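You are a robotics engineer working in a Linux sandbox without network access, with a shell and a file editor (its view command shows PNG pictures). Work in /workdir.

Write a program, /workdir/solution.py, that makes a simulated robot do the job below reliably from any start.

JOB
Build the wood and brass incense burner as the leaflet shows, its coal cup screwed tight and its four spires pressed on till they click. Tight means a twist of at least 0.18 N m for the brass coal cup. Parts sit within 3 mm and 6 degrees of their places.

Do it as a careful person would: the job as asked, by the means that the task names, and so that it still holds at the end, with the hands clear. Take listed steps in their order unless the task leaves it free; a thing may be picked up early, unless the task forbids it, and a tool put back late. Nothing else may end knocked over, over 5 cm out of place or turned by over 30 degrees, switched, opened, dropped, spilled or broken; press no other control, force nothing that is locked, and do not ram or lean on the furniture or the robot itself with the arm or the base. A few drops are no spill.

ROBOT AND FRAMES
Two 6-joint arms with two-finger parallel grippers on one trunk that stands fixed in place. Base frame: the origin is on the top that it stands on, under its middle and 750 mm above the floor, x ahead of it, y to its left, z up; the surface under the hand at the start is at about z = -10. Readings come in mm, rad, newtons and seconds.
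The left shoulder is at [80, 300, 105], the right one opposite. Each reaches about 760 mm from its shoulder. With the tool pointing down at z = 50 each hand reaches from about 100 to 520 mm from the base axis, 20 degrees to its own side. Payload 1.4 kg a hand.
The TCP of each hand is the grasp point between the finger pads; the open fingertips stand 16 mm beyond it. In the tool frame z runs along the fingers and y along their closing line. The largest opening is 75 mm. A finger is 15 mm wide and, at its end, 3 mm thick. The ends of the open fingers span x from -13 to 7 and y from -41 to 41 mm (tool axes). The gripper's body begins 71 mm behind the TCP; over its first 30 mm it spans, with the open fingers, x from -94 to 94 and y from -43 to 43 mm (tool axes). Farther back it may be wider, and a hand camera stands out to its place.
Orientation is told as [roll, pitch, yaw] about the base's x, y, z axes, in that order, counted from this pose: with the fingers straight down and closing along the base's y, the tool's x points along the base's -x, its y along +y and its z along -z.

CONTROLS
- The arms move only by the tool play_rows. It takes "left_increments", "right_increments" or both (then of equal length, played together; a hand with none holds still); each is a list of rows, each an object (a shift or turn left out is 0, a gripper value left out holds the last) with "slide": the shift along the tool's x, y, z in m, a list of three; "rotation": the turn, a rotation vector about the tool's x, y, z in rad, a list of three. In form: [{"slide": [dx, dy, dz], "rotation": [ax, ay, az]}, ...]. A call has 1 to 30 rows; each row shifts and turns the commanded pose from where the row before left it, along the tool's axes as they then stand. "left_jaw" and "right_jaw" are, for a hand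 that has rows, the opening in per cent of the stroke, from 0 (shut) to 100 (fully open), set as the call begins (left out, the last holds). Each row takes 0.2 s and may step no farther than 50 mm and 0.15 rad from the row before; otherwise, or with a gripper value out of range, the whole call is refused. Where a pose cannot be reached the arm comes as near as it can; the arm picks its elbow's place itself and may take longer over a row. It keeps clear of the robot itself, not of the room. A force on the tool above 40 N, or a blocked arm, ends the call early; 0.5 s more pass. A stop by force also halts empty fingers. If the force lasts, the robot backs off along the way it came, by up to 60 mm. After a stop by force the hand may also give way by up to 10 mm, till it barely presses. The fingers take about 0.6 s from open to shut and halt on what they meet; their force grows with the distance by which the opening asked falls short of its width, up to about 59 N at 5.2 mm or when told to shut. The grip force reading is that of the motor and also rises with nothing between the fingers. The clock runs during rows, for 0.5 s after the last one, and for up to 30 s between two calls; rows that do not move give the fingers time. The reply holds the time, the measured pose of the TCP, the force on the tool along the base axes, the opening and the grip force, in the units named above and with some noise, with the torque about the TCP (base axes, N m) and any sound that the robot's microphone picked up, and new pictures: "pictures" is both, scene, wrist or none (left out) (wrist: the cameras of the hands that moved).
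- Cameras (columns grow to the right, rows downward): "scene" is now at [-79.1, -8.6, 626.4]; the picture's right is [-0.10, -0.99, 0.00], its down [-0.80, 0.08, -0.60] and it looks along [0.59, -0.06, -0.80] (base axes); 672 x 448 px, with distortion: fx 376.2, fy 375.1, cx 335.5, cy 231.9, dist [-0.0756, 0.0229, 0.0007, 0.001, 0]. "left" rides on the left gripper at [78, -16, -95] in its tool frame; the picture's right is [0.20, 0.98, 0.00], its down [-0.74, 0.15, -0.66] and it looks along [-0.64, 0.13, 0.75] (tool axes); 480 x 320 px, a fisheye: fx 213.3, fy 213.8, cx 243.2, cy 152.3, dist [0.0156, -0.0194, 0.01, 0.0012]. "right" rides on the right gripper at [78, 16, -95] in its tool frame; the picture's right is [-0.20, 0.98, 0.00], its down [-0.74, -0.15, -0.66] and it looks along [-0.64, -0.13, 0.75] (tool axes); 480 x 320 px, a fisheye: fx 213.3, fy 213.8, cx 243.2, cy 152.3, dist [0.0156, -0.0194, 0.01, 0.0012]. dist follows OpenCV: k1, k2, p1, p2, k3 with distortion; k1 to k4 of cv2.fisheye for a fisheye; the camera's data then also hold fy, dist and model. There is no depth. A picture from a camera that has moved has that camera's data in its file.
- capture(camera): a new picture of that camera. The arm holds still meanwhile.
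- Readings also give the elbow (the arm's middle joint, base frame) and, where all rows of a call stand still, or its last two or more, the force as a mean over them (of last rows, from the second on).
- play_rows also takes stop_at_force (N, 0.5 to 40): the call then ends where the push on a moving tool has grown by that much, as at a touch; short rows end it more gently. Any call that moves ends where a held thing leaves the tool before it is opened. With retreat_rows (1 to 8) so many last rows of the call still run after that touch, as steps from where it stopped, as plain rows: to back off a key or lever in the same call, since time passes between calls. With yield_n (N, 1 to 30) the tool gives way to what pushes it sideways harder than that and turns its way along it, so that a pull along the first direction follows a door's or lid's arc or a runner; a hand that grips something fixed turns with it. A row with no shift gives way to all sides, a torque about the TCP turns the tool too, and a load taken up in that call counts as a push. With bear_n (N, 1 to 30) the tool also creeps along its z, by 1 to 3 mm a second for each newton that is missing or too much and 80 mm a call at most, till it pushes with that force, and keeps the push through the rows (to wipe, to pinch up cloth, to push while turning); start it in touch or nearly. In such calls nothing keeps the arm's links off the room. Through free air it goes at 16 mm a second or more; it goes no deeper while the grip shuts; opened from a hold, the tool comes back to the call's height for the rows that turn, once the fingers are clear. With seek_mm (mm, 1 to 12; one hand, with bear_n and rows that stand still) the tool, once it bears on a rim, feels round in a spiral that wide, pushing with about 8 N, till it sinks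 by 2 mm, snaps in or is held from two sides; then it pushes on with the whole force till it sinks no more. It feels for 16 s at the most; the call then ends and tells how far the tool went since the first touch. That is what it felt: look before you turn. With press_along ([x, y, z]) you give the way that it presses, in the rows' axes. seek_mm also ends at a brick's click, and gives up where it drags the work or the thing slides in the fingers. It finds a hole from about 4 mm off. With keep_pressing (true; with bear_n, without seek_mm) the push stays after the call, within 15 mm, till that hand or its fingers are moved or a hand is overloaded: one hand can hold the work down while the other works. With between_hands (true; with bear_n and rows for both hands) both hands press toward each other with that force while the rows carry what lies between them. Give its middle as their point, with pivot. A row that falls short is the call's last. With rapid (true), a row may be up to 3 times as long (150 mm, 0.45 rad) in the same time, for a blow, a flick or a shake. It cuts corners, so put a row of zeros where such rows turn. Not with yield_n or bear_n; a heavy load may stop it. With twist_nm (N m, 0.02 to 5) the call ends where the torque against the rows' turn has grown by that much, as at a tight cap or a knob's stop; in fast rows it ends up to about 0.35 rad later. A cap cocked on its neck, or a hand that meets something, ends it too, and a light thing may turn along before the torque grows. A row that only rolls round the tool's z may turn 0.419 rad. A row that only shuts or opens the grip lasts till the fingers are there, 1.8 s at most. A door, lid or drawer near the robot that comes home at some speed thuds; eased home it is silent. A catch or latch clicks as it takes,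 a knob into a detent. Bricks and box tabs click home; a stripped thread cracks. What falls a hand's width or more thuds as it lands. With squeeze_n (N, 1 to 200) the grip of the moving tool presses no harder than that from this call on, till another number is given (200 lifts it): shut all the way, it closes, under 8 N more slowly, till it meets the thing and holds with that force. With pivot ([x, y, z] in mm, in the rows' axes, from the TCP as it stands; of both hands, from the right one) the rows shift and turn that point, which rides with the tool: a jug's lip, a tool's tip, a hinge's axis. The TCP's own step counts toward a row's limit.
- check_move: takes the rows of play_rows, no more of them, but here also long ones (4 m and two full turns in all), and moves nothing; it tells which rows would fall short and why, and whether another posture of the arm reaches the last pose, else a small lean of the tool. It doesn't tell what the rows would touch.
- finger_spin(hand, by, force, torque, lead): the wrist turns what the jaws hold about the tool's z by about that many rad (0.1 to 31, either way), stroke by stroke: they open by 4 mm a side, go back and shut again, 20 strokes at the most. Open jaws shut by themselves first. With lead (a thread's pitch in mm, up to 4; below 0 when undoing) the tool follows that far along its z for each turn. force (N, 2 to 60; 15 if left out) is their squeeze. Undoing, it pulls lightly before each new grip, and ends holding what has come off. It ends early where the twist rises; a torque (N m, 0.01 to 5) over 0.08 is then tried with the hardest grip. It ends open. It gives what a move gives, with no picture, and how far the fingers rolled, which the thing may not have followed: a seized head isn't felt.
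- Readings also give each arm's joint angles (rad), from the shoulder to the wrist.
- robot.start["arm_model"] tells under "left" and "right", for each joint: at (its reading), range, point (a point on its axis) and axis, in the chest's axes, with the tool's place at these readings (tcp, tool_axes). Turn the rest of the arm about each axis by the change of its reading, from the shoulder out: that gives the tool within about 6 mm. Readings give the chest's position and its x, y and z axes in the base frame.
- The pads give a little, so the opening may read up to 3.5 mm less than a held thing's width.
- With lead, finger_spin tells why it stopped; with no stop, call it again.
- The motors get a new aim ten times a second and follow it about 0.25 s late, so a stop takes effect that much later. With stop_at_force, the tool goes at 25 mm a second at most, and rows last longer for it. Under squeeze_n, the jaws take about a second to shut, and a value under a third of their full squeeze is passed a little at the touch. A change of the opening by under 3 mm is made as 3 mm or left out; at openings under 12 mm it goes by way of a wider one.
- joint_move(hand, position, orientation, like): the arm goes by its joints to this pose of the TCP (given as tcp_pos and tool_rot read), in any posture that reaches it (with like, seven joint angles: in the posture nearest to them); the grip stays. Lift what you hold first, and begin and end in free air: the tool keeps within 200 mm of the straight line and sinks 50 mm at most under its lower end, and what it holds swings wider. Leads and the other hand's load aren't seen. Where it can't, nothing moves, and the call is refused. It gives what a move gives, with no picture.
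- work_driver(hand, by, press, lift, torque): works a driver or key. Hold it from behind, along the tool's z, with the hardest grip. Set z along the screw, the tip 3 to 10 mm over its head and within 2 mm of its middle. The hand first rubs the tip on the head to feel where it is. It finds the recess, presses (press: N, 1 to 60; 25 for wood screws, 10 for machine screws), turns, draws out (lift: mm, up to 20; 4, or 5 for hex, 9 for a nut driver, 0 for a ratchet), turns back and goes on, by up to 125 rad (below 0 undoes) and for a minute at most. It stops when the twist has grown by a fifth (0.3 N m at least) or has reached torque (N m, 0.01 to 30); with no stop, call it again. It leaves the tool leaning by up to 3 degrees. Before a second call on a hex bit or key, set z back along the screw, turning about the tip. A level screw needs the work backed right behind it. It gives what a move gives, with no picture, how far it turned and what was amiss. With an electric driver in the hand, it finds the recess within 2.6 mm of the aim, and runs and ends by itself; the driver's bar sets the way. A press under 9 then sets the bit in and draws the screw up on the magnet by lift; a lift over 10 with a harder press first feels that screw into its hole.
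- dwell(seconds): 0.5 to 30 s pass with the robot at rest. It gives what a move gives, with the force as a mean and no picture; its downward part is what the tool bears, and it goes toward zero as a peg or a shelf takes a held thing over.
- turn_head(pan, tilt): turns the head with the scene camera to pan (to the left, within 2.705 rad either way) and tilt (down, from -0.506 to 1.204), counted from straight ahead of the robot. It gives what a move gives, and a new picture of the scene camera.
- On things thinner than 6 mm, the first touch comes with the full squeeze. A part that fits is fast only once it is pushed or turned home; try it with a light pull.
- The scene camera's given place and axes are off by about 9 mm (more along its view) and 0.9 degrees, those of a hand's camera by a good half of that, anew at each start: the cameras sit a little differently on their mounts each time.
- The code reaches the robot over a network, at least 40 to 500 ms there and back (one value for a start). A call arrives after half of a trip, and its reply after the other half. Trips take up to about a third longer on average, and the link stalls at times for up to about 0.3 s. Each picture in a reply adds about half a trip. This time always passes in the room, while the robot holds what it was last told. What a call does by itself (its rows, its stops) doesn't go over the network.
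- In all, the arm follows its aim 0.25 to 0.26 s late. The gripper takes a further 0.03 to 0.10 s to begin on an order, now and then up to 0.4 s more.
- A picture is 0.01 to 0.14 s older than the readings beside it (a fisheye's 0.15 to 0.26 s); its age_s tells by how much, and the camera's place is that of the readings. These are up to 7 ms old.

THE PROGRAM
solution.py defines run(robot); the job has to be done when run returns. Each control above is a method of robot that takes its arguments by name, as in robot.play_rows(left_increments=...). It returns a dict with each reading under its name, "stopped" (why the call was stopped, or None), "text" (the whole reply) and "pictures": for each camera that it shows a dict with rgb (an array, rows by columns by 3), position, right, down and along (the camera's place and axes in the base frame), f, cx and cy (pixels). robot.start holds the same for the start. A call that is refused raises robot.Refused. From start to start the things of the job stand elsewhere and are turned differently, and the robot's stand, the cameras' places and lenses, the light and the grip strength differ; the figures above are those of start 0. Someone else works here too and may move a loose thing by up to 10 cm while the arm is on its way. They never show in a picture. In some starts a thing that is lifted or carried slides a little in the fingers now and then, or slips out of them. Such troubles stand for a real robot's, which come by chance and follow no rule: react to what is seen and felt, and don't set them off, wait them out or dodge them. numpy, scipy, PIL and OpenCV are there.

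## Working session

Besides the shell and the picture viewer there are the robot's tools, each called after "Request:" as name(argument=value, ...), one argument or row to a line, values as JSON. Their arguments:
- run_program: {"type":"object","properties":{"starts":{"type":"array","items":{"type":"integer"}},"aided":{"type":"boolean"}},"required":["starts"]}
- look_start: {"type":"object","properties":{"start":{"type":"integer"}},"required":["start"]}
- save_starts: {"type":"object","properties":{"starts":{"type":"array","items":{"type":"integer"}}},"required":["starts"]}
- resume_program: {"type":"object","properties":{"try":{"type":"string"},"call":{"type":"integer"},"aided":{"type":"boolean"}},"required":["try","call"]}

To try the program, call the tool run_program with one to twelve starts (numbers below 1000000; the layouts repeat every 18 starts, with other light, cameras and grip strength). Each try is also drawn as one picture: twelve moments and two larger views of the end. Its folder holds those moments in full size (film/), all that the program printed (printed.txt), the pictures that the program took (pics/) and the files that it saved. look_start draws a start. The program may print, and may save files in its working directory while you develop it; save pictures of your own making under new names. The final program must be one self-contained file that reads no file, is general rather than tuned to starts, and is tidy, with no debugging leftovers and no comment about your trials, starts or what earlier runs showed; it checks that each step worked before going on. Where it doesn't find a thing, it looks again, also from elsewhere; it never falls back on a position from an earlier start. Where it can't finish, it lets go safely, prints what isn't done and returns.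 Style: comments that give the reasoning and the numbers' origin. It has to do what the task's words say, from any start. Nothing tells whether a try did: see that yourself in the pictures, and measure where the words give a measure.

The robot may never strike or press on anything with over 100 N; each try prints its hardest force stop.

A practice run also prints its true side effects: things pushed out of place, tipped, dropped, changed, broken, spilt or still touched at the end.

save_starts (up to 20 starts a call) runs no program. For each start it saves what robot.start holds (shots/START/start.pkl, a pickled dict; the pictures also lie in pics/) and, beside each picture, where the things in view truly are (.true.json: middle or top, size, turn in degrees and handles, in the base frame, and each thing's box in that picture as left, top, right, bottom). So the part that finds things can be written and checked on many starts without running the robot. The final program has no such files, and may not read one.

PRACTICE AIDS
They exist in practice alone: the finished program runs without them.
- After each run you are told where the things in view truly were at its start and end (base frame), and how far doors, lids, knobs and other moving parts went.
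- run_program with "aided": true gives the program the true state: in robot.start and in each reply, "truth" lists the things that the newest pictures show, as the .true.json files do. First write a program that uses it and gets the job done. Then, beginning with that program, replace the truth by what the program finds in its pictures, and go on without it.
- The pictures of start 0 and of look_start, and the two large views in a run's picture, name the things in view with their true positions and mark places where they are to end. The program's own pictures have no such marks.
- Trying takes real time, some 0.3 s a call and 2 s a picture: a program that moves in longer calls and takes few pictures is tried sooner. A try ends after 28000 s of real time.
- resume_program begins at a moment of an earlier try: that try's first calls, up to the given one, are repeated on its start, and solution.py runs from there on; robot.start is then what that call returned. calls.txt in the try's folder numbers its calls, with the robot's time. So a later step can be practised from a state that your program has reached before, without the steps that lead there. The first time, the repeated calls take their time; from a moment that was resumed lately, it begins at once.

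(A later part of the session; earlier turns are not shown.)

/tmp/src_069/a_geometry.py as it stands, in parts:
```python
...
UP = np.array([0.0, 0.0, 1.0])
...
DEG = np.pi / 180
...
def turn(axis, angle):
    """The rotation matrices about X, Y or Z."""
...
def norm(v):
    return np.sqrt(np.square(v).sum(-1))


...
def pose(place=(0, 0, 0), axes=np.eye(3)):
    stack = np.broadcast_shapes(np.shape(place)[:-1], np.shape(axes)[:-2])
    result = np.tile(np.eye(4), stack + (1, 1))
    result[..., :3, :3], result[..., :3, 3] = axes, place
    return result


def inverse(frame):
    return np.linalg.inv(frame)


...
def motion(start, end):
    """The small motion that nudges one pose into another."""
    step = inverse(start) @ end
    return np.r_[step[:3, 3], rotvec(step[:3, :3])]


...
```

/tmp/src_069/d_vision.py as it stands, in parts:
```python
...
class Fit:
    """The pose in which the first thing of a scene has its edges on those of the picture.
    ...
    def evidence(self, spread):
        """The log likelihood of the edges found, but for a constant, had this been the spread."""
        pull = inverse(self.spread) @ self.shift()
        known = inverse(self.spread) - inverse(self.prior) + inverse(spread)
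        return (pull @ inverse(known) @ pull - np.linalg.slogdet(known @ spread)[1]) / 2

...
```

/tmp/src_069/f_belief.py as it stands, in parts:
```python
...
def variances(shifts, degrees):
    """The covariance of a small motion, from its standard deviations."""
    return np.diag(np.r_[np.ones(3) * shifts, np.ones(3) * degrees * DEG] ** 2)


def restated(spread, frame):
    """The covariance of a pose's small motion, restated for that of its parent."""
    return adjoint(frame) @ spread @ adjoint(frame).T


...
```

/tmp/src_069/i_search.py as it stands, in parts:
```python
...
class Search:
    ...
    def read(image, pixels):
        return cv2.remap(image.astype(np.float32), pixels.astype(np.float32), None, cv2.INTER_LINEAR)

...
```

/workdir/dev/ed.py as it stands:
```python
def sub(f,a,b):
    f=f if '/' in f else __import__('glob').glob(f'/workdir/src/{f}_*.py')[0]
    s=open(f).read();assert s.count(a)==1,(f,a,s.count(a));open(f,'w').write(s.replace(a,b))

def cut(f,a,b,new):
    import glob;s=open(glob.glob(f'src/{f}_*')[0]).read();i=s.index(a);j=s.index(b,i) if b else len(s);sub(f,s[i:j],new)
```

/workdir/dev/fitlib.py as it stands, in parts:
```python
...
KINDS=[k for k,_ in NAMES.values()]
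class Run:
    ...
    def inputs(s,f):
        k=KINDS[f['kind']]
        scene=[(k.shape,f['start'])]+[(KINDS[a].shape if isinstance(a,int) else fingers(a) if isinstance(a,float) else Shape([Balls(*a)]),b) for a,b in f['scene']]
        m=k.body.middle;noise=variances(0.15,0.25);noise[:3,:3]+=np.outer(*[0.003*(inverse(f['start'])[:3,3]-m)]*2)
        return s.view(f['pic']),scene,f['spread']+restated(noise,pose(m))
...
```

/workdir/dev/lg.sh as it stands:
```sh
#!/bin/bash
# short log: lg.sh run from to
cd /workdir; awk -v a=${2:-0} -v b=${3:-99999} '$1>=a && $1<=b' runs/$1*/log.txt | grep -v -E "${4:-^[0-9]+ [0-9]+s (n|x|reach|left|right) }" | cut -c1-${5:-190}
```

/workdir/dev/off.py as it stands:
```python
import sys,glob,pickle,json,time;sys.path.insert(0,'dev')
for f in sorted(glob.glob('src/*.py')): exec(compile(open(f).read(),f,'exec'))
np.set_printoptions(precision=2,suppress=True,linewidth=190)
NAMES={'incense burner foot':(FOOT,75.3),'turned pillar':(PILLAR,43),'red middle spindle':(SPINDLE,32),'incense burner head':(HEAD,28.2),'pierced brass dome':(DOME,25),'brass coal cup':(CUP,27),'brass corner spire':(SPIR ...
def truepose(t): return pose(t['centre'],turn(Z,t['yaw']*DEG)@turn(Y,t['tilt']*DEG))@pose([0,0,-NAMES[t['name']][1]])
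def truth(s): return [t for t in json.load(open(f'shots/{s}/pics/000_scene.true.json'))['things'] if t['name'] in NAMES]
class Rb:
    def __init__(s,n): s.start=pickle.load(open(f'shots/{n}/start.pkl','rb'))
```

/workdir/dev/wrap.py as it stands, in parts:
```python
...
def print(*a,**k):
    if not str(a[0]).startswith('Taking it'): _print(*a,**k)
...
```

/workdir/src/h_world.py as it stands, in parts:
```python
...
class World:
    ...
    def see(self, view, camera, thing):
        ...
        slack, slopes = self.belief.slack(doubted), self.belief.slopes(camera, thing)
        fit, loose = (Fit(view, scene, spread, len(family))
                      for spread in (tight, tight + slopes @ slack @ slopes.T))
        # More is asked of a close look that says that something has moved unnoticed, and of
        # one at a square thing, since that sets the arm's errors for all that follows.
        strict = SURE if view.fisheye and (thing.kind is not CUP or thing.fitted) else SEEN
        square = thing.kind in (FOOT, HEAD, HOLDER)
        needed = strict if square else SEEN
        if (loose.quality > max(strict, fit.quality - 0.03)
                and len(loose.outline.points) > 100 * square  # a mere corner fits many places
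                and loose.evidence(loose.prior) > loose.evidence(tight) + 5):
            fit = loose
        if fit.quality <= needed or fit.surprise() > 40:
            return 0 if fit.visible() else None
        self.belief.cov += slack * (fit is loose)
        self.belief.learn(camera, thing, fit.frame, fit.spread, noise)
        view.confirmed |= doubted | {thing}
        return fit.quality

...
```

View /workdir/v/a.png

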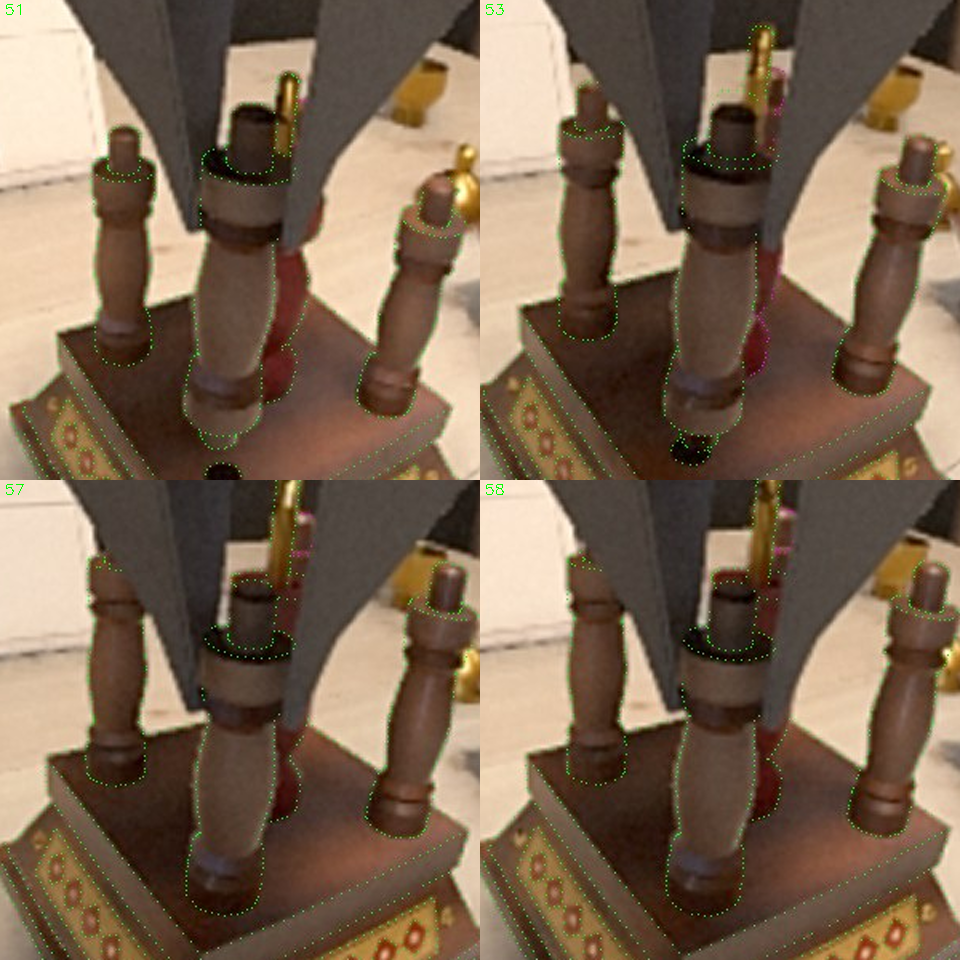

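```bash
cd /workdir && cat > dev/t3.py <<'E'
import sys
exec(open('dev/fitlib.py').read())
np.set_printoptions(precision=1,suppress=True,linewidth=200)
for d in sorted(sum((glob.glob(f'runs/{a}*') for a in sys.argv[1:]),[])):
    r=Run(d[5:]);o=[]
    for f in r.fits:
        if not f['held'] or r.pics[f['pic']]['rgb'].shape[0]>400: continue
        if f['result'] is None or f['result']>0.8: continue
        view,scene,tight=r.inputs(f);k=KINDS[f['kind']];F=f['start']
        tool=min((b for a,b in f['scene'] if isinstance(a,float)),key=lambda b:norm(b[:3,3]))
        loc=inverse(tool)@F;pad=inverse(loc)@pose(8*UP)
        lee=restated(variances([1.5,.3,1.5],[1,3,1]),pad)
        ch=[(z,a,pose(z*UP)@pad@pose(axes=turn(Y,a*DEG))@inverse(pad)) for z in(0,3,-3,-6,-9) for a in(0,-7,7)]
        fs=[Fit(view,[(k.shape,F@c)]+scene[1:],tight+lee) for z,a,c in ch]
        i=np.argmax([x.quality for x in fs]);m=motion(F,fs[i].frame)
        if fs[i].quality>f['result']+0.08: o.append(f"{f['pic']}{k.name.split()[-1][:4]} {f['result']*100:.0f}/{fs[0].quality*100:.0f}>{fs[i].quality*100:.0f}({norm(m[:2]):.0f},{m[2]:.0f},{norm(m[3:5])/DEG:.0f}°)")
    print(d[14:],*o)
E
python3 dev/t3.py 071
```

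```text
110 12spin 61/69>70(4,0,3°) 14spin 57/69>72(2,1,1°) 31pill 68/73>77(4,0,3°) 69pill 53/66>66(2,0,1°) 85cup 0/25>26(1,1,1°) 87cup 0/21>22(0,0,2°) 110spir 0/49>49(0,-0,1°) 111spir 0/24>28(1,-8,7°) 120spir 72/74>82(0,1,0°) 150spir 0/51>51(1,-1,1°) 151spir 0/53>68(1,1,11°)
112 19spin 67/77>79(1,-0,1°) 121spir 68/71>85(1,0,2°) 143spir 68/69>85(3,-4,0°) 147spir 0/39>39(0,-0,0°) 153spir 48/59>72(0,-1,5°) 155spir 52/60>73(1,-0,6°)
116 58pill 57/68>68(1,0,1°) 81cup 0/42>56(3,2,4°) 82cup 0/32>52(3,2,4°) 83cup 0/29>54(3,1,4°) 108spir 0/42>44(1,-0,5°) 110spir 0/47>47(1,-0,5°) 143spir 73/74>83(1,-1,2°) 144spir 75/73>83(2,-2,3°) 152spir 0/64>70(1,-1,5°)
117 69pill 55/61>65(8,2,7°) 106spir 0/36>36(0,0,0°) 108spir 0/33>41(2,-0,7°) 117spir 76/77>94(1,0,3°) 124spir 78/90>90(1,0,0°) 125spir 61/68>75(2,-0,6°) 141spir 66/61>76(1,1,0°) 144spir 52/54>65(0,1,7°) 154spir 76/85>85(1,0,0°)
118 91spir 64/65>72(1,1,0°) 104spir 74/72>86(1,-4,2°) 105spir 0/50>64(0,-2,1°) 107spir 47/54>59(0,-2,1°) 112spir 77/80>86(1,1,1°) 113spir 61/62>73(1,1,2°) 115spir 62/62>75(1,0,1°) 116spir 47/48>63(1,1,1°) 125spir 69/69>79(1,-5,1°)
119 53pill 58/79>81(2,-3,2°) 54pill 59/61>71(1,-2,0°) 55pill 56/56>77(7,-1,6°) 56pill 51/79>79(2,-1,3°) 57pill 53/74>74(1,-0,2°) 58pill 52/77>77(1,-0,1°) 81pill 69/69>81(9,2,7°) 83pill 69/71>84(9,2,7°) 84pill 70/71>79(9,3,7°)
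120 114spir 71/72>90(1,-0,4°) 115spir 55/57>68(2,-0,6°) 117spir 55/62>68(0,-0,3°) 137spir 0/44>44(0,-0,1°)
121 77cup 0/36>37(1,0,0°) 98spir 0/32>34(1,2,0°) 100spir 0/28>32(2,1,7°) 109spir 80/81>93(1,1,1°) 110spir 55/52>67(0,0,4°) 121spir 76/83>90(0,-1,2°) 124spir 54/66>68(2,-1,5°)
122 55pill 58/76>76(1,0,1°) 103spir 76/78>85(1,-2,1°) 109spir 0/45>49(0,2,4°) 111spir 0/28>38(1,2,5°) 128spir 77/72>87(1,-0,4°) 129spir 48/51>63(1,-0,5°) 131spir 48/53>65(2,-0,6°) 151spir 71/73>81(1,1,1°)
123 55pill 50/47>59(8,0,7°) 91spir 0/24>29(2,0,7°) 93spir 0/19>26(2,0,7°) 94spir 0/21>29(2,-9,7°) 95spir 0/12>25(2,-9,7°) 102spir 0/40>44(1,0,6°) 104spir 0/36>36(0,-0,0°) 111spir 0/22>30(1,1,7°) 113spir 0/14>19(2,-9,7°) 114spir 0/11>32(0,-10,1°) 115spir 0/20>28(0,-10,1°) 126spir 0/43>43(0,-0,0°) 160dome 0/46>51(10,-6,12°) 162dome 0/31>52(10,-5,12°)
128 24pill 79/82>90(4,0,3°) 70cup 0/27>28(10,-5,12°) 72cup 0/29>29(0,0,0°) 92spir 54/58>66(1,-0,6°) 102spir 54/57>63(1,1,2°) 104spir 56/62>66(1,1,2°)
132 50pill 74/74>90(1,-2,1°) 62pill 66/77>77(2,0,1°) 135spir 0/46>46(0,0,0°) 137spir 0/25>25(0,0,0°) 151spir 0/41>42(1,-1,6°) 156spir 75/81>85(2,1,1°) 167spir 64/66>78(1,1,1°) 180spir 78/79>87(1,1,0°) 181spir 77/78>89(2,1,1°)
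```

```bash
cd /workdir && sed -n '229,232p' runs/071_start119/calls.txt | cut -c1-200; cat > solution.py <<'E'
def run(robot):
    H='left'
    def go(n=3,**k):
        r=robot.play_rows(**{H+'_increments':[{}]*n},pictures='wrist',**k);T=r['truth'];T=T['things'] if isinstance(T,dict) else T
        print(k,r[H+'_grip_width'],r[H+'_grasp_force'],r['stopped'],[(t['centre'],t['tilt']) for t in T if 'turned pillar' in t['name']][:4])
    go(1)
    for s in (20,8,3,1): go(squeeze_n=s)
    go(**{H+'_jaw':48})
    go(squeeze_n=200)
E
```

```text
229 301.6 s capture
230 303.6 s play_rows
231 305.6 s play_rows
232 305.7 s capture
```

Request:
resume_program(
  try="071_start119",
  call=229,
  aided=true,
)

```text
start 119: the program ran to its end; ended at 310 s after 7 calls; force stops 0; side effects: none; picture: runs/072_start119/film.png
truly, at the start (base frame, mm): incense burner foot middle [330.0, -54.0, 71.0], turned -92.0 degrees; turned pillar middle [411.0, 221.0, 48.0], turned -95.0 degrees; turned pillar middle [407.0, 169.0, 48.0], turned -95.0 degrees; turned pillar middle [360.0, 226.0, 48.0], turned -95.0 degrees; turned pillar middle [355.0, 174.0, 48.0], turned -95.0 degrees; red middle spindle middle [405.0, 72.0, 28.0], turned 114.0 degrees; incense burner head middle [290.0, -259.0, 24.0], turned 165.0 degrees; pierced brass dome middle [424.0, -299.0, 21.0], turned 14.0 degrees; brass coal cup middle [556.0, -406.0, 23.0], turned 88.0 degrees; brass corner spire middle [504.0, 188.0, 3.0], turned 94.0 degrees; brass corner spire middle [133.0, 163.0, 3.0], turned 171.0 degrees; brass corner spire middle [191.0, 4.0, 3.0], turned -21.0 degrees; brass corner spire middle [459.0, 32.0, 3.0], turned 5.0 degrees; pillar holder middle [383.0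, 197.0, 6.0], turned -95.0 degrees; tin of brass polish middle [679.0, -486.0, 10.0], turned -79.0 degrees; leaflet middle [685.0, 72.0, 129.0], turned -95.0 degrees
truly, at the end (base frame, mm): incense burner foot middle [330.0, -53.0, 71.0], turned -92.0 degrees; turned pillar middle [359.0, -85.0, 82.0], turned -122.0 degrees; turned pillar middle [299.0, -82.0, 82.0], turned 178.0 degrees; turned pillar middle [301.0, -22.0, 82.0], turned -137.0 degrees; turned pillar middle [361.0, -25.0, 82.0], turned -122.0 degrees; red middle spindle middle [329.0, -54.0, 82.0], turned 112.0 degrees; incense burner head middle [290.0, -259.0, 24.0], turned 165.0 degrees; pierced brass dome middle [424.0, -299.0, 21.0], turned 14.0 degrees; brass coal cup middle [556.0, -406.0, 23.0], turned 88.0 degrees; brass corner spire middle [504.0, 188.0, 3.0], turned 94.0 degrees; brass corner spire middle [133.0, 163.0, 3.0], turned 171.0 degrees; brass corner spire middle [191.0, 4.0, 3.0], turned -21.0 degrees; brass corner spire middle [459.0, 32.0, 3.0], turned 5.0 degrees; pillar holder middle [383.0, 197.0, 6.0], turned -95.0 degrees; leaflet middle [685.0, 72.0, 129.0], turned -95.0 degrees
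{} 16.8 57.2 None [([359.0, -85.0, 82.0], 0), ([299.0, -82.0, 82.0], 0), ([300.0, -21.0, 83.0], 3), ([361.0, -25.0, 82.0], 0)]
{'squeeze_n': 20} 17.1 24.0 None [([359.0, -85.0, 82.0], 0), ([299.0, -82.0, 82.0], 0), ([300.0, -21.0, 83.0], 3), ([361.0, -25.0, 82.0], 0)]
{'squeeze_n': 8} 17.4 8.4 None [([359.0, -85.0, 82.0], 0), ([299.0, -82.0, 82.0], 0), ([300.0, -21.0, 83.0], 3), ([361.0, -25.0, 82.0], 0)]
{'squeeze_n': 3} 17.7 6.6 None [([359.0, -85.0, 82.0], 0), ([299.0, -82.0, 82.0], 0), ([300.0, -21.0, 83.0], 3), ([361.0, -25.0, 82.0], 0)]
{'squeeze_n': 1} 17.7 5.8 None [([359.0, -85.0, 82.0], 0), ([299.0, -82.0, 82.0], 0), ([300.0, -21.0, 83.0], 3), ([361.0, -25.0, 82.0], 0)]
{'left_jaw': 48} 35.7 0.1 None [([359.0, -85.0, 82.0], 0), ([299.0, -82.0, 82.0], 0), ([301.0, -22.0, 82.0], 0), ([361.0, -25.0, 82.0], 0)]
{'squeeze_n': 200} 35.7 0.0 None [([359.0, -85.0, 82.0], 0), ([299.0, -82.0, 82.0], 0), ([301.0, -22.0, 82.0], 0), ([361.0, -25.0, 82.0], 0)]
```

```bash
cd /workdir && cat > solution.py <<'E'
import numpy as np
def run(robot):
    H='left';rng=np.random.default_rng(0);at=np.zeros(3)
    def go(n=3,s=None,**k):
        r=robot.play_rows(**{H+'_increments':[{'slide':list(s)}]*n if s is not None else [{}]*n},**k)
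    def tilt():
        T=robot.capture(camera=H)['truth'];T=T['things'] if isinstance(T,dict) else T
        return [t['tilt'] for t in T if 'turned pillar' in t['name'] and np.linalg.norm(np.array(t['centre'])-[301,-22,82])<12]
    for mode in ['gentle']*12+['plain']*12:
        a=tilt()
        if mode=='gentle':
            for s in (15,3): go(squeeze_n=s)
        go(**{H+'_jaw':48})
        b=tilt();print(mode[0],a,b,end='; ')
        if b!=[0]: break
        go(6,squeeze_n=200,**{H+'_jaw':0})
        new=np.r_[rng.normal(size=2)*[1,.4],0];new*=.003/np.linalg.norm(new)
        if new@at>0: new=-new
        new[2]=-new[0]*.44*0
        go(2,(new-at)/2);at=new
E
```

```text
(no output)
```

Request:
resume_program(
  try="071_start119",
  call=229,
  aided=true,
)

```text
start 119: the program ran to its end; ended at 333 s after 33 calls; force stops 0; side effects: none; picture: runs/073_start119/film.png
truly, at the start (base frame, mm): incense burner foot middle [330.0, -54.0, 71.0], turned -92.0 degrees; turned pillar middle [411.0, 221.0, 48.0], turned -95.0 degrees; turned pillar middle [407.0, 169.0, 48.0], turned -95.0 degrees; turned pillar middle [360.0, 226.0, 48.0], turned -95.0 degrees; turned pillar middle [355.0, 174.0, 48.0], turned -95.0 degrees; red middle spindle middle [405.0, 72.0, 28.0], turned 114.0 degrees; incense burner head middle [290.0, -259.0, 24.0], turned 165.0 degrees; pierced brass dome middle [424.0, -299.0, 21.0], turned 14.0 degrees; brass coal cup middle [556.0, -406.0, 23.0], turned 88.0 degrees; brass corner spire middle [504.0, 188.0, 3.0], turned 94.0 degrees; brass corner spire middle [133.0, 163.0, 3.0], turned 171.0 degrees; brass corner spire middle [191.0, 4.0, 3.0], turned -21.0 degrees; brass corner spire middle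 [459.0, 32.0, 3.0], turned 5.0 degrees; pillar holder middle [383.0, 197.0, 6.0], turned -95.0 degrees; tin of brass polish middle [679.0, -486.0, 10.0], turned -79.0 degrees; leaflet middle [685.0, 72.0, 129.0], turned -95.0 degrees
truly, at the end (base frame, mm): incense burner foot middle [332.0, -56.0, 71.0], turned -93.0 degrees; turned pillar middle [361.0, -88.0, 82.0], turned -99.0 degrees; turned pillar middle [222.0, -80.0, 5.0], turned -91.0 degrees; turned pillar middle [303.0, -24.0, 82.0], turned -125.0 degrees; turned pillar middle [460.0, -32.0, 5.0], turned 73.0 degrees; red middle spindle middle [332.0, -56.0, 82.0], turned 115.0 degrees; incense burner head middle [290.0, -259.0, 24.0], turned 165.0 degrees; pierced brass dome middle [424.0, -299.0, 21.0], turned 14.0 degrees; brass coal cup middle [556.0, -406.0, 23.0], turned 88.0 degrees; brass corner spire middle [504.0, 188.0, 3.0], turned 94.0 degrees; brass corner spire middle [133.0, 163.0, 3.0], turned 171.0 degrees; brass corner spire middle [191.0, 4.0, 3.0], turned -21.0 degrees; brass corner spire middle [459.0, 32.0, 3.0], turned 5.0 degrees; pillar holder middle [383.0, 197.0, 6.0], turned -95.0 degrees; leaflet middle [685.0, 72.0, 129.0], turned -95.0 degrees
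g [3] [0]; g [0] [0]; g [1] [0]; g [1] [0]; g [1] [1];
```

```bash
cd /workdir && cat > dev/y1.py <<'E'
import numpy as np
def run(robot):
    H='left';rng=np.random.default_rng(SEED);at=np.zeros(3)
    def go(n=3,s=None,**k):
        r=robot.play_rows(**{H+'_increments':[{'rotation':list(s)}]*n if s is not None else [{}]*n},**k)
    def tilt():
        T=robot.capture(camera=H)['truth'];T=T['things'] if isinstance(T,dict) else T
        T=[t for t in T if 'turned pillar' in t['name'] and 79<t['centre'][2]<86 and t['tilt']<9]
        return sum(t['tilt'] for t in T if np.linalg.norm(np.array(t['centre'])-[301,-22,82])<20),len(T)
    for i,mode in enumerate(['g']+[MODE]*24):
        a=tilt()
        if mode=='g':
            for s in (15,3): go(squeeze_n=s)
        go(**{H+'_jaw':48})
        b=tilt();print(a[0],end=' ')
        if a[1]<4 or b[1]<4: print('lost',a,b);break
        if i: go(4,-at/4,pivot=[27,0,68])
        go(9,squeeze_n=4,**{H+'_jaw':0});go(squeeze_n=200)
        if tilt()[1]<4: print('lost at closing');break
        at=np.r_[rng.normal(size=2)*[.3,1],0];at*=.05/np.linalg.norm(at)
        go(4,at/4,pivot=[27,0,68])
E
(echo "SEED=0;MODE='p'"; cat dev/y1.py) > solution.py
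```

```text
(no output)
```

Request:
resume_program(
  try="071_start119",
  call=229,
  aided=true,
)

```text
start 119: the program ran to its end; ended at 323 s after 20 calls; force stops 0; side effects: none; picture: runs/074_start119/film.png
truly, at the start (base frame, mm): incense burner foot middle [330.0, -54.0, 71.0], turned -92.0 degrees; turned pillar middle [411.0, 221.0, 48.0], turned -95.0 degrees; turned pillar middle [407.0, 169.0, 48.0], turned -95.0 degrees; turned pillar middle [360.0, 226.0, 48.0], turned -95.0 degrees; turned pillar middle [355.0, 174.0, 48.0], turned -95.0 degrees; red middle spindle middle [405.0, 72.0, 28.0], turned 114.0 degrees; incense burner head middle [290.0, -259.0, 24.0], turned 165.0 degrees; pierced brass dome middle [424.0, -299.0, 21.0], turned 14.0 degrees; brass coal cup middle [556.0, -406.0, 23.0], turned 88.0 degrees; brass corner spire middle [504.0, 188.0, 3.0], turned 94.0 degrees; brass corner spire middle [133.0, 163.0, 3.0], turned 171.0 degrees; brass corner spire middle [191.0, 4.0, 3.0], turned -21.0 degrees; brass corner spire middle [459.0, 32.0, 3.0], turned 5.0 degrees; pillar holder middle [383.0, 197.0, 6.0], turned -95.0 degrees; tin of brass polish middle [679.0, -486.0, 10.0], turned -79.0 degrees; leaflet middle [685.0, 72.0, 129.0], turned -95.0 degrees
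truly, at the end (base frame, mm): incense burner foot middle [326.0, -53.0, 71.0], turned -91.0 degrees; turned pillar middle [325.0, -211.0, 5.0], turned -106.0 degrees; turned pillar middle [296.0, -82.0, 82.0], turned -166.0 degrees; turned pillar middle [303.0, -35.0, 85.0], turned -152.0 degrees; turned pillar middle [358.0, 139.0, 5.0], turned 87.0 degrees; red middle spindle middle [327.0, -52.0, 82.0], turned 99.0 degrees; incense burner head middle [290.0, -259.0, 24.0], turned 165.0 degrees; pierced brass dome middle [424.0, -299.0, 21.0], turned 14.0 degrees; brass coal cup middle [556.0, -406.0, 23.0], turned 88.0 degrees; brass corner spire middle [504.0, 188.0, 3.0], turned 94.0 degrees; brass corner spire middle [133.0, 163.0, 3.0], turned 171.0 degrees; brass corner spire middle [191.0, 4.0, 3.0], turned -21.0 degrees; brass corner spire middle [459.0, 32.0, 3.0], turned 5.0 degrees; pillar holder middle [383.0, 197.0, 6.0], turned -95.0 degrees; leaflet middle [685.0, 72.0, 129.0], turned -95.0 degrees
3 2 3 lost (3, 4) (0, 1)
```

```bash
cd /workdir && (echo "SEED=0;MODE='g'"; cat dev/y1.py) > solution.py
```

```text
(no output)
```

Request:
resume_program(
  try="071_start119",
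  call=229,
  aided=true,
)

```text
start 119: the program ran to its end; ended at 328 s after 24 calls; force stops 0; side effects: mab pillar2 on the floor; picture: runs/075_start119/film.png
truly, at the start (base frame, mm): incense burner foot middle [330.0, -54.0, 71.0], turned -92.0 degrees; turned pillar middle [411.0, 221.0, 48.0], turned -95.0 degrees; turned pillar middle [407.0, 169.0, 48.0], turned -95.0 degrees; turned pillar middle [360.0, 226.0, 48.0], turned -95.0 degrees; turned pillar middle [355.0, 174.0, 48.0], turned -95.0 degrees; red middle spindle middle [405.0, 72.0, 28.0], turned 114.0 degrees; incense burner head middle [290.0, -259.0, 24.0], turned 165.0 degrees; pierced brass dome middle [424.0, -299.0, 21.0], turned 14.0 degrees; brass coal cup middle [556.0, -406.0, 23.0], turned 88.0 degrees; brass corner spire middle [504.0, 188.0, 3.0], turned 94.0 degrees; brass corner spire middle [133.0, 163.0, 3.0], turned 171.0 degrees; brass corner spire middle [191.0, 4.0, 3.0], turned -21.0 degrees; brass corner spire middle [459.0, 32.0, 3.0], turned 5.0 degrees; pillar holder middle [383.0, 197.0, 6.0], turned -95.0 degrees; tin of brass polish middle [679.0, -486.0, 10.0], turned -79.0 degrees; leaflet middle [685.0, 72.0, 129.0], turned -95.0 degrees
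truly, at the end (base frame, mm): incense burner foot middle [330.0, -52.0, 71.0], turned -91.0 degrees; turned pillar middle [360.0, -70.0, 85.0], turned -149.0 degrees; turned pillar middle [351.0, -175.0, 5.0], turned -64.0 degrees; turned pillar middle [453.0, -61.0, 5.0], turned -105.0 degrees; red middle spindle middle [329.0, -53.0, 82.0], turned 114.0 degrees; incense burner head middle [290.0, -259.0, 24.0], turned 165.0 degrees; pierced brass dome middle [424.0, -299.0, 21.0], turned 14.0 degrees; brass coal cup middle [556.0, -406.0, 23.0], turned 88.0 degrees; brass corner spire middle [504.0, 188.0, 3.0], turned 94.0 degrees; brass corner spire middle [133.0, 163.0, 3.0], turned 171.0 degrees; brass corner spire middle [191.0, 4.0, 3.0], turned -21.0 degrees; brass corner spire middle [457.0, 62.0, 3.0], turned -87.0 degrees; pillar holder middle [383.0, 197.0, 6.0], turned -95.0 degrees; leaflet middle [685.0, 72.0, 129.0], turned -95.0 degrees
3 2 3 lost (3, 4) (0, 0)
```

```bash
cd /workdir && cat > dev/y1.py <<'E'
import numpy as np
def run(robot):
    H='left';rng=np.random.default_rng(SEED);at=np.zeros(3);up=np.array([-.407,0,-.913])*RISE/1000
    def go(n=3,s=None,key='rotation',**k):
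        r=robot.play_rows(**{H+'_increments':[{key:list(s)}]*n if s is not None else [{}]*n},**k)
    def tilt():
        T=robot.capture(camera=H)['truth'];T=T['things'] if isinstance(T,dict) else T
        T=[t for t in T if 'turned pillar' in t['name'] and 79<t['centre'][2]<96 and t['tilt']<15]
        return ' '.join(f"{t['tilt']}/{t['centre'][2]-82:.0f}" for t in T if np.linalg.norm(np.array(t['centre'])-[301,-22,82])<25),len(T)
    for i,mode in enumerate(['g']+[MODE]*24):
        a=tilt()
        if mode=='g':
            for s in (15,3): go(squeeze_n=s)
        if mode=='n': go(**{H+'_jaw':27})
        go(**{H+'_jaw':48})
        b=tilt();print(a[0]+('>'+b[0] if b[0]!='0/0' else ''),end=' ')
        if a[1]<4 or b[1]<4: print('lost',a,b);break
        if i: go(4,-at/4,pivot=[27,0,68]);go(2,-up/2,'slide')
        go(9,squeeze_n=4,**{H+'_jaw':0});go(squeeze_n=200)
        if tilt()[1]<4: print('lost at closing');break
        at=np.r_[rng.normal(size=2)*[.3,1],0];at*=TILT/np.linalg.norm(at)
        go(3,up/3,'slide');go(4,at/4,pivot=[27,0,68])
E
(echo "SEED=0;MODE='p';RISE=6.5;TILT=.05"; cat dev/y1.py) > solution.py
```

```text
(no output)
```

Request:
resume_program(
  try="071_start119",
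  call=229,
  aided=true,
)

```text
start 119: the program ran to its end; ended at 395 s after 83 calls; force stops 0; side effects: none; picture: runs/076_start119/film.png
truly, at the start (base frame, mm): incense burner foot middle [330.0, -54.0, 71.0], turned -92.0 degrees; turned pillar middle [411.0, 221.0, 48.0], turned -95.0 degrees; turned pillar middle [407.0, 169.0, 48.0], turned -95.0 degrees; turned pillar middle [360.0, 226.0, 48.0], turned -95.0 degrees; turned pillar middle [355.0, 174.0, 48.0], turned -95.0 degrees; red middle spindle middle [405.0, 72.0, 28.0], turned 114.0 degrees; incense burner head middle [290.0, -259.0, 24.0], turned 165.0 degrees; pierced brass dome middle [424.0, -299.0, 21.0], turned 14.0 degrees; brass coal cup middle [556.0, -406.0, 23.0], turned 88.0 degrees; brass corner spire middle [504.0, 188.0, 3.0], turned 94.0 degrees; brass corner spire middle [133.0, 163.0, 3.0], turned 171.0 degrees; brass corner spire middle [191.0, 4.0, 3.0], turned -21.0 degrees; brass corner spire middle [459.0, 32.0, 3.0], turned 5.0 degrees; pillar holder middle [383.0, 197.0, 6.0], turned -95.0 degrees; tin of brass polish middle [679.0, -486.0, 10.0], turned -79.0 degrees; leaflet middle [685.0, 72.0, 129.0], turned -95.0 degrees
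truly, at the end (base frame, mm): incense burner foot middle [333.0, -56.0, 71.0], turned -85.0 degrees; turned pillar middle [374.0, -176.0, 14.0], turned -166.0 degrees; turned pillar middle [305.0, -88.0, 82.0], turned -141.0 degrees; turned pillar middle [219.0, 103.0, 5.0], turned 119.0 degrees; turned pillar middle [493.0, -185.0, 5.0], turned 25.0 degrees; red middle spindle middle [334.0, -56.0, 82.0], turned 145.0 degrees; incense burner head middle [290.0, -259.0, 24.0], turned 165.0 degrees; pierced brass dome middle [424.0, -299.0, 21.0], turned 14.0 degrees; brass coal cup middle [556.0, -406.0, 23.0], turned 88.0 degrees; brass corner spire middle [504.0, 188.0, 3.0], turned 94.0 degrees; brass corner spire middle [133.0, 163.0, 3.0], turned 171.0 degrees; brass corner spire middle [191.0, 4.0, 3.0], turned -21.0 degrees; brass corner spire middle [459.0, 32.0, 3.0], turned 5.0 degrees; pillar holder middle [383.0, 197.0, 6.0], turned -95.0 degrees; leaflet middle [685.0, 72.0, 129.0], turned -95.0 degrees
3/1 2/6 3/4 2/8 2/8 2/6 3/5 2/5 2/5> lost ('2/5', 4) ('', 1)
```

```bash
cd /workdir && dev/lg.sh 071_start110 110 178 ' n |reach|lower| x ' 140; echo; dev/lg.sh 071_start117 165 217 ' n |reach|lower| x ' 140; echo; dev/lg.sh 071_start132 174 196 ' n |reach|lower| x ' 140
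```

```text
111 193s grasp right pilla3 tilt 23.91 push [ 0.2 0.1 -0.9] tz 6 50 F [-0.3 0.7 -0.9] w 16.8
113 195s   pic30 r: pilla3+77(0.5,0.0)
113 195s place right pilla3 
114 202s TRUE pill(430,-182,104 y-99 t3)
116 203s   pic31 r: foot+92(2.3,1.1) pilla3+67(0.1,0.1) pilla2+80(0.5,0.1) spind+93(1.1,0.5)
117 203s   pic32 s: foot+78(0.5,0.5) spind+84(0.1,0.1) pilla2+62(0.1,0.1) pilla3+65(1.0,0.4)
119 206s   pic33 r: foot+94(0.3,0.1) pilla3+69(0.1,0.1) spind+90(0.2,0.0) pilla2+80(0.1,-0.0)
128 216s   pic34 r: foot+90(1.4,0.7) pilla3+61(0.1,0.0) spind+91(0.1,-0.0) pilla2+77(0.1,0.0)
142 232s   pic35 r: foot+92(0.3,0.1) pilla3+62(0.2,0.1) spind+90(0.1,-0.0) pilla2+84(0.1,0.0)
158 251s   pic36 r: foot+92(0.3,0.0) pilla3+68(0.1,-0.1) spind+91(0.2,0.1) pilla2+77(0.0,-0.0)
170 265s   pic37 r: foot+89(1.8,0.7) pilla3+63(0.1,-0.1) spind+88(0.0,-0.0) pilla2+79(0.1,0.1)
170 265s upright? [ 0.2 -0.4 0.4] 1.29 sd [0.2 0.5 0.4 0.5 0.2 2.1] push [ 0. -0.1 0. ] true [(79.0, 2)]
174 269s   pic38 r: foot+90(0.5,0.4) pilla3+56(0.0,-0.0) spind+84(0.1,0.1) pilla2+78(0.1,0.0)
174 269s upright? [ 0.2 -0.3 2.8] 0.28 sd [0.2 0.6 0.5 0.6 0.2 2.1] push [-0. -0.1 -0.4] true [(81.0, 1)]
175 271s TRUE pill(431,-184,79 y-99 t0)
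177 274s   pic39 r: foot+90(1.2,-0.1) pilla3+77(2.1,-0.6) pilla2+91(0.3,-0.3) spind+90(0.1,0.1)
177 274s sits pilla3 False [-0.1 -1.2 2.1] 1.5
177 274s MISHAP the pillar does not sit right
177 274s DISENGAGE

165 260s TRUE pill(330,24,112 y-152 t1)
167 261s   pic51 r: foot+91(2.8,2.1) pilla2+82(0.1,0.0) pilla1+94(0.1,-0.1) pilla0+87(0.5,-0.2)
168 261s   pic52 s: foot+91(0.1,0.2) pilla0+89(0.3,0.1) spire1+84(0.0,0.0)
171 264s   pic53 r: foot+92(0.3,0.5) pilla2+87(0.1,0.1) pilla1+88(0.1,-0.1) pilla0+84(0.1,0.0) spind+90(0.0,-0.0)
180 275s   pic54 r: foot+91(0.5,0.1) pilla2+82(0.3,0.1) pilla0+90(0.1,0.0) pilla1+89(0.1,-0.1)
189 286s   pic55 r: foot+90(0.6,0.3) pilla2+79(0.0,0.0) pilla0+91(0.0,0.0) pilla1+93(0.1,-0.2)
199 298s   pic56 r: foot+91(0.7,0.9) pilla2+76(0.1,-0.1) pilla0+87(0.0,0.0) pilla1+90(0.1,-0.1)
209 310s   pic57 r: foot+87(1.5,0.4) pilla0+88(0.1,0.1) pilla2+64(0.1,-0.1) pilla1+91(0.1,-0.1) spind+96(0.1,-0.1)
209 310s upright? [0.4 0.2 0.4] 0.65 sd [0.5 0.4 0.4 0.4 0.6 2.1] push [ 0. 0.2 -0.1] true [(85.0, 1)]
212 313s   pic58 r: foot+89(0.4,0.4) pilla0+85(0.0,-0.1) pilla2+73(0.1,-0.2) pilla1+92(0.0,-0.1)
212 313s upright? [ 0.1 -0.2 3.7] 0.29 sd [0.5 0.4 0.4 0.4 0.5 2.1] push [ 0. 0.1 -0.7] true [(88.0, 1)]
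213 315s TRUE pill(336,25,85 y-153 t0)
215 317s   pic59 r: foot+93(1.8,-0.2) pilla2-53 pilla0+95(0.1,-0.1) pilla1+92(0.1,-0.2) spind+93(0.0,0.0) pilla3+99(0.0,-0.0)
216 317s   pic60 s: foot+87(0.2,0.2) pilla0+88(0.1,-0.0) pilla2+0(1.4,-0.6)
216 317s sits pilla2 False [-0.3 0.7 3.4] 1.13
216 317s MISHAP the pillar does not sit right
216 317s DISENGAGE

175 256s   pic57 l: pilla0+92(0.0,-0.0)
175 256s place left pilla0 
176 259s TRUE pill(169,-187,110 y-126 t0)
178 260s   pic58 l: foot+94(0.4,-0.0) pilla0+82(0.0,-0.1) pilla1+97(0.7,-0.7) pilla2+93(0.2,0.1) spind+78(0.0,-0.0)
179 260s   pic59 s: foot+94(0.1,0.2) pilla2+92(0.1,0.0)
182 263s   pic60 l: foot+94(0.3,-0.1) pilla0+80(0.0,-0.2) pilla1+94(0.2,-0.3) pilla2+95(0.1,-0.0)
190 272s   pic61 l: foot+89(1.2,0.2) pilla1+92(0.0,0.0) pilla0+69(0.1,-0.2) pilla2+89(0.1,0.0)
190 272s upright? [-0.3 0. 1.1] 0.56 sd [0.6 0.3 0.4 0.3 0.6 2.1] push [-0. -0. -0.2] true [(83.0, 0)]
192 274s   pic62 l: foot+90(0.5,0.3) pilla0+66(0.0,-0.0) pilla1+93(0.0,0.1) pilla2+88(0.1,0.1)
192 274s upright? [-0.2 -0.2 3. ] 0.36 sd [0.6 0.3 0.4 0.3 0.6 2.1] push [-0.1 -0.1 -0.5] true [(85.0, 0)]
193 276s TRUE pill(168,-189,83 y-126 t0)
195 278s   pic63 l: foot+94(1.1,-0.3) pilla0+77(1.6,-0.9) pilla1+96(0.1,-0.0) pilla2+95(0.1,-0.1) spind+91(0.0,0.0) pilla3+92(0.2,-0.1)
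195 278s sits pilla0 False [-0.7 0.7 2.2] 1.23
195 278s MISHAP the pillar does not sit right
195 278s DISENGAGE
```

```bash
cd /workdir && cat > dev/t4.py <<'E'
import sys
exec(open('dev/fitlib.py').read())
np.set_printoptions(precision=1,suppress=True,linewidth=200)
for n,ps in ((119,(53,54,56,57,58)),(122,(55,)),(132,(50,62)),(110,(31,37,69)),(128,(24,)),(117,(57,69)),(123,(55,))):
    r=Run(f'071_start{n}')
    for f in r.fits:
        if not f['held'] or f['pic'] not in ps: continue
        view,scene,tight=r.inputs(f);k=KINDS[f['kind']];F=f['start']
        a,b=Fit(view,scene,tight),Fit(view,scene,tight+f['slack'])
        fs=[Fit(view,[(k.shape,F@pose(z*UP))]+scene[1:],tight+f['slack']/9) for z in (3,0,-3,-6)]
        d=lambda x:f"{x.quality*100:.0f}({motion(F,x.frame)[2]:.1f},{norm(motion(F,x.frame)[3:5])/DEG:.0f}°)"
        print(n,f['pic'],len(a.outline.points),d(a),d(b),round(b.evidence(b.prior)-b.evidence(tight)),'|',*map(d,fs))
E
python3 dev/t4.py; sed -n '/^class Outline/,/^class Fit/p' src/d_vision.py
```

```text
119 53 146 58(-0.9,1°) 79(-3.3,2°) -2 | 54(2.1,1°) 78(-3.4,2°) 80(-3.4,2°) 74(-3.2,2°)
119 54 150 59(-0.1,0°) 76(-2.2,3°) 1 | 48(1.8,2°) 61(-0.2,1°) 70(-2.2,0°) 47(-4.8,1°)
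119 56 142 51(-0.0,0°) 80(-0.5,3°) 0 | 58(3.1,4°) 79(-0.8,3°) 76(-1.1,3°) 51(-4.5,2°)
119 57 129 53(-0.6,0°) 53(-0.6,0°) 0 | 44(3.2,0°) 53(-0.6,0°) 52(-3.0,0°) 41(-6.0,0°)
119 58 135 52(-0.3,0°) 52(-0.3,0°) 0 | 51(2.5,0°) 52(-0.3,0°) 48(-3.0,0°) 40(-5.9,0°)
122 55 148 58(0.0,0°) 58(0.0,0°) 0 | 37(2.9,0°) 58(0.0,0°) 51(-3.0,0°) 40(-5.9,0°)
132 50 129 74(0.0,0°) 74(0.0,0°) 0 | 35(2.9,0°) 74(0.0,0°) 56(-3.3,0°) 43(-5.7,0°)
132 62 139 66(0.0,0°) 66(0.0,0°) 0 | 52(3.1,0°) 66(0.0,0°) 45(-3.1,0°) 41(-6.1,0°)
110 31 159 68(-0.0,1°) 80(-0.0,3°) 4 | 52(3.2,1°) 73(0.1,2°) 54(-3.2,1°) 46(-5.6,1°)
110 37 145 66(0.0,1°) 66(0.0,1°) 0 | 34(2.7,0°) 66(0.0,1°) 43(-3.0,0°) 50(-5.7,0°)
110 69 148 53(0.1,0°) 53(0.1,0°) 0 | 39(2.9,0°) 53(0.1,0°) 52(-3.0,0°) 43(-6.0,0°)
128 24 114 79(0.0,0°) 79(0.0,0°) 0 | 56(3.0,0°) 79(0.0,0°) 43(-2.8,0°) 38(-5.7,0°)
117 57 137 66(-0.0,0°) 66(-0.0,0°) 0 | 42(2.9,0°) 66(-0.0,0°) 41(-3.0,0°) 42(-6.0,0°)
117 69 141 55(-0.0,0°) 55(-0.0,0°) 0 | 47(2.9,0°) 55(-0.0,0°) 54(-2.9,0°) 38(-6.0,0°)
123 55 146 50(0.1,0°) 50(0.1,0°) 0 | 42(2.9,0°) 50(0.1,0°) 41(-3.0,0°) 32(-6.0,0°)
class Outline:
    """The visible edges of the first thing of a scene, with the colour step expected at each."""

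    def __init__(self, view, scene):
        self.view = view
        shape, frame = scene[0]
        eye = inverse(frame)[:3, 3]
        # A mark is of no use if it looks thin, or is seen so flatly that the varnish outshines it.
        self.points, self.along, middles = np.split(shape.marks[:, :9], 3, axis=1)
        pixel, across = self.project(frame)
        broad = ((view.pixels(apply(frame, middles)) - pixel) * across).sum(1) > 1.8
        normals = unit(np.cross(self.along, middles - self.points))
        marks = shape.marks[broad & ((normals * unit(eye - middles)).sum(1) > 0.3)]
        found = [(marks[:, :3], marks[:, 3:6])] + [body.edges(eye) for body in shape.bodies]
        self.points, self.along = map(np.vstack, zip(*found))
        pixel, across = self.project(frame)
        # Blur makes edge points less than two pixels apart say the same.
        cells = np.c_[pixel // 2, np.round(across), norm(apply(frame, self.points)) // 8]
        chosen = np.unique(cells, axis=0, return_index=True)[1]
        chosen = chosen[view.shows(pixel[chosen])]
        # Rays just beside an edge tell whether it is hidden and what lies on its two sides.
        # Those further out tell whether another edge is so near that blur would merge them.
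        beside = pixel[chosen] + np.array([-0.3, 0.3, -2.0, 2.0])[:, None, None] * across[chosen]
        depth, material, owner = (a.reshape(4, len(chosen)) for a
                                  in trace(scene, view.rays(beside.reshape(-1, 2))))
        keep = ((depth[:2].max(0) > norm(apply(frame, self.points[chosen])) - 1)
                & (owner[:2] == 0).any(0) & (material[:2] == material[2:]).all(0))
        marked = chosen < len(marks)
        material[:2, marked] = marks[chosen[marked], 9:].T
        self.points, self.along = self.points[chosen[keep]], self.along[chosen[keep]]
        sides, own = material[:2, keep], owner[:2, keep] == 0
        self.outward = 1.0 * own[0] - own[1]
        # Other edges show only by their shading, which also decides if wood is the darker side.
        # Brass beside wood mirrors it.
        self.wooden = (sides == WOOD).any(0)
        self.plain = (sides[0] != sides[1]) & ~(self.wooden & np.isin(sides, (FINGER, RED, BRASS)).any(0))
        if shape.bodies[0].material == BRASS:  # broad, steep flanks fade into what they mirror
            flare = (self.points[:, :2] * self.along[:, :2]).sum(1) * self.along[:, 2]
            self.plain &= (flare < -0.1) | (self.along[:, 2] == 0) | (norm(self.points[:, :2]) < 12)
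        # Behind an edge with nothing known there lies the pale table or the dark room.
        self.open = 1.0 * (sides[1] == TABLE) - (sides[0] == TABLE)
        steps = np.diff(COLOURS[[sides, np.where(sides == TABLE, ROOM, sides)]], axis=1)[:, 0]
        # Brass mirrors light and dark, so only its hue counts.
        self.steps = unit(steps - steps.mean(2, keepdims=True) * (sides == BRASS).any(0)[:, None])

    def project(self, frame):
        pixel = self.view.pixels(apply(frame, self.points))
        along = unit(self.view.pixels(apply(frame, self.points + 0.05 * self.along)) - pixel)
        return pixel, along[:, ::-1] * [1, -1]

    def flow(self, frame):
        """How the edge points' pixels change with a small motion of the thing: n x 2 x 6."""
        pixels = [self.view.pixels(apply(nudged(frame, step), self.points))
                  for step in 1e-4 * np.eye(7, 6)]
        return np.stack(pixels[:6] - pixels[6], -1) / 1e-4

    def slide(self, frame, spread):
        """The shift in the picture that fits best, given its covariance."""
        pixel, across = self.project(frame)
        reach = int(min(3.5 * np.sqrt(spread.diagonal().max()), 60)) + 1
        smooth = np.pad(cv2.GaussianBlur(self.view.colour, (0, 0), 1.2),
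                        [(reach + 4, reach + 4)] * 2 + [(0, 0)], 'edge')
        dx, dy = (cv2.Sobel(smooth, -1, *d) / 8 for d in ((1, 0), (0, 1)))
        dark = smooth[..., 1] < DARK
        chosen = np.flatnonzero(self.plain)
        shifts = np.mgrid[-reach:reach + 1, -reach:reach + 1].T
        score = np.zeros(shifts.shape[:2])
        for i in chosen[::1 + len(chosen) // 120]:
            here, behind = (np.s_[v:v + 2 * reach + 1, u:u + 2 * reach + 1] for u, v in
                            np.round([pixel[i], pixel[i] + 3 * self.open[i] * across[i]]).astype(int) + 4)
            step = np.where(dark[behind][..., None], self.steps[1][i], self.steps[0][i])
            gx, gy = (dx[here] * step).sum(2), (dy[here] * step).sum(2)
            size = np.maximum(gx * across[i, 0] + gy * across[i, 1]
                              - abs(gx * across[i, 1] - gy * across[i, 0]), 0)
            score += size / (size + 0.04)
        score *= 1 - ((shifts @ inverse(spread)) * shifts).sum(2) / 50
        return shifts.reshape(-1, 2)[score.argmax()]

    def match(self, frame, reach):
        """Find each edge in the picture within reach pixels of where the pose puts it."""
        pixel, self.across = self.project(frame)
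        offsets = np.arange(-reach - 3, reach + 3.1, 0.5)
        colours = self.view.sample(pixel[:, None] + offsets[:, None] * self.across[:, None])
        slope = (colours[:, 7:-3] - colours[:, 3:-7]) / 2
        dark = np.where(self.open[:, None] > 0, colours[:, 10:, 1], colours[:, :-10, 1]) < DARK
        step = np.where(dark[..., None], self.steps[1][:, None], self.steps[0][:, None])
        plain = self.plain[:, None] & ~(dark & (self.wooden & (self.open != 0))[:, None])
        size = np.where(plain, (slope * step).sum(2), norm(slope))
        size = np.maximum(size - 0.008, 0)  # grain gives slopes of about this much a pixel
        before, here, after = size[:, :-2], size[:, 1:-1], size[:, 2:]
        offsets = offsets[6:-6]
        peaks = here / (here + 0.05) * ((here >= before) & (here > after))
        best = (np.arange(len(pixel)), (peaks * np.exp(-0.5 * (offsets / reach) ** 2)).argmax(1))
        bend = np.minimum(before[best] - 2 * here[best] + after[best], -1e-6)
        offset = offsets[best[1]] + np.clip(0.25 * (before[best] - after[best]) / bend, -0.3, 0.3)
        self.found = pixel + offset[:, None] * self.across
        self.strength, self.trust = peaks[best], np.where(plain[:, 1:-1][best], 1, 0.5)

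    def misses(self, frame):
        """How far the matched edges lie from where a pose puts them, in pixels."""
        return ((self.view.pixels(apply(frame, self.points)) - self.found) * self.across).sum(1)

    def quality(self, frame):
        """The share of the edges, above all the plain ones, that lie where they belong."""
        self.match(frame, 2)
        met = (abs(self.misses(frame)) < 1) & (self.strength > 0.25 * self.trust)
        return float(np.average(met, weights=self.trust ** 2))


class Fit:
```

```bash
cd /workdir && python3 - <<'E'
exec(open('dev/ed.py').read())
sub('h','''        if (loose.quality > max(strict, fit.quality - 0.03)
                and len(loose.outline.points) > 100 * square  # a mere corner fits many places
                and loose.evidence(loose.prior) > loose.evidence(tight) + 5):
''','''        count = len(loose.outline.points)
        if (loose.quality > max(strict, fit.quality - 0.03)
                and count > 100 * square  # a mere corner fits many places
                and (loose.evidence(loose.prior) > loose.evidence(tight) + 5
                     or loose.quality > fit.quality + max(0.1, 1.2 / count ** 0.5))):
''')
E
dev/lg.sh 071_start110 703 730 ' n |reach|lower| x ' 150; dev/lg.sh 071_start110 831 839 ' n |reach|lower| x ' 150;  dev/lg.sh 071_start110 871 879 ' n |reach|lower| x ' 150
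```

```text
703 1098s   pic128 r: foot+92(1.3,-0.1) head+87(0.0,-0.2) cup-33 spire3+0(0.6,-0.2) pilla1+0(0.1,-0.0) pilla0+90(0.0,-0.0) spire1+95(0.1,0.1) pilla3+8
703 1098s ADVANCE spire
703 1098s plan spire2 right 1.51 None 0.42
707 1109s   pic129 r: holde+92(3.0,0.4) spire2+88(0.8,-0.1)
709 1111s   pic130 r: holde+93(1.2,0.2) spire2+89(0.0,0.0)
711 1113s   pic131 r: holde+91(1.1,0.6) spire2+83(0.2,0.2)
712 1116s grasp right spire2 tilt 89.94 push [ 0.3 -0.1 -1.3] tz -23 20 F [-0.3 0.1 0.3] w 13.9
714 1118s   pic132 r: spire2+75(0.1,-0.1)
714 1118s place right spire2 
715 1124s !! {'stopped': 'stopped in row 11 (right hand): the held thing left the tool; the commanded pose is now the measured one', 'stopped in row 1
715 1124s TRUE spir(332,72,0 y51 t90)
715 1124s MISHAP the right arm stopped: stopped in row 11 (right hand): the held thing left the tool; the commanded pose is now the measured one
715 1124s DISENGAGE
717 1126s   pic133 r: holde+96(2.3,0.0) spire2+62(0.7,0.2)
717 1126s adopt spire2 [330.2 73.6 7.3] 90 True
718 1129s   pic134 s:
718 1129s ADVANCE spire
718 1129s plan spire0 left 9.39 [223.3 -81.7 7.3] 2.11
723 1147s   pic135 l: spire0+88(1.9,0.7)
725 1150s   pic136 l: spire0+97(0.7,-0.0)
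727 1152s   pic137 l: spire0+62(0.5,0.1)
831 1315s !! {'heard': 'snap'}
835 1322s   pic156 r: head+94(1.0,0.0) cup+67(0.1,-0.1) spire0+87(0.5,0.3) pilla3+85(0.1,-0.0) spire3+73(0.1,-0.0) foot+93(0.1,0.0)
835 1322s ADVANCE spire
835 1322s MISHAP no hand can bring the spire to its place
835 1322s DISENGAGE
837 1326s   pic157 r: head+93(0.4,0.2) cup+64(0.1,-0.2) spire1+100(0.1,0.1) spire0+95(0.1,0.1) spire3+70(0.1,0.0) pilla3+84(0.0,-0.0) foot+100(0.1,0.0
838 1326s   pic158 s: foot+89(0.6,0.2) head+45(0.2,0.1) holde+97(0.3,-0.1) cup+0(0.0,0.0) dome+99(0.3,0.3) pilla0+80(0.1,0.0) spire1-31 spire0+87(0.0,
838 1326s adopt spire2 [329.4 73.3 7.3] 90 True
839 1330s   pic159 s:
839 1330s ADVANCE spire
839 1330s MISHAP no hand can bring the spire to its place
839 1330s DISENGAGE
871 1386s   pic183 s:
871 1386s ADVANCE spire
871 1386s plan spire2 left 8.41 [251.5 -70. 7.3] 1.55
877 1401s   pic184 l: holde-34 spire2+80(2.1,1.7)
877 1401s MISHAP the spire needs another grip
877 1401s DISENGAGE
878 1404s ADVANCE spire
878 1404s MISHAP no hand can bring the spire to its place
878 1404s DISENGAGE
879 1406s FAILURE too many moves have failed
```

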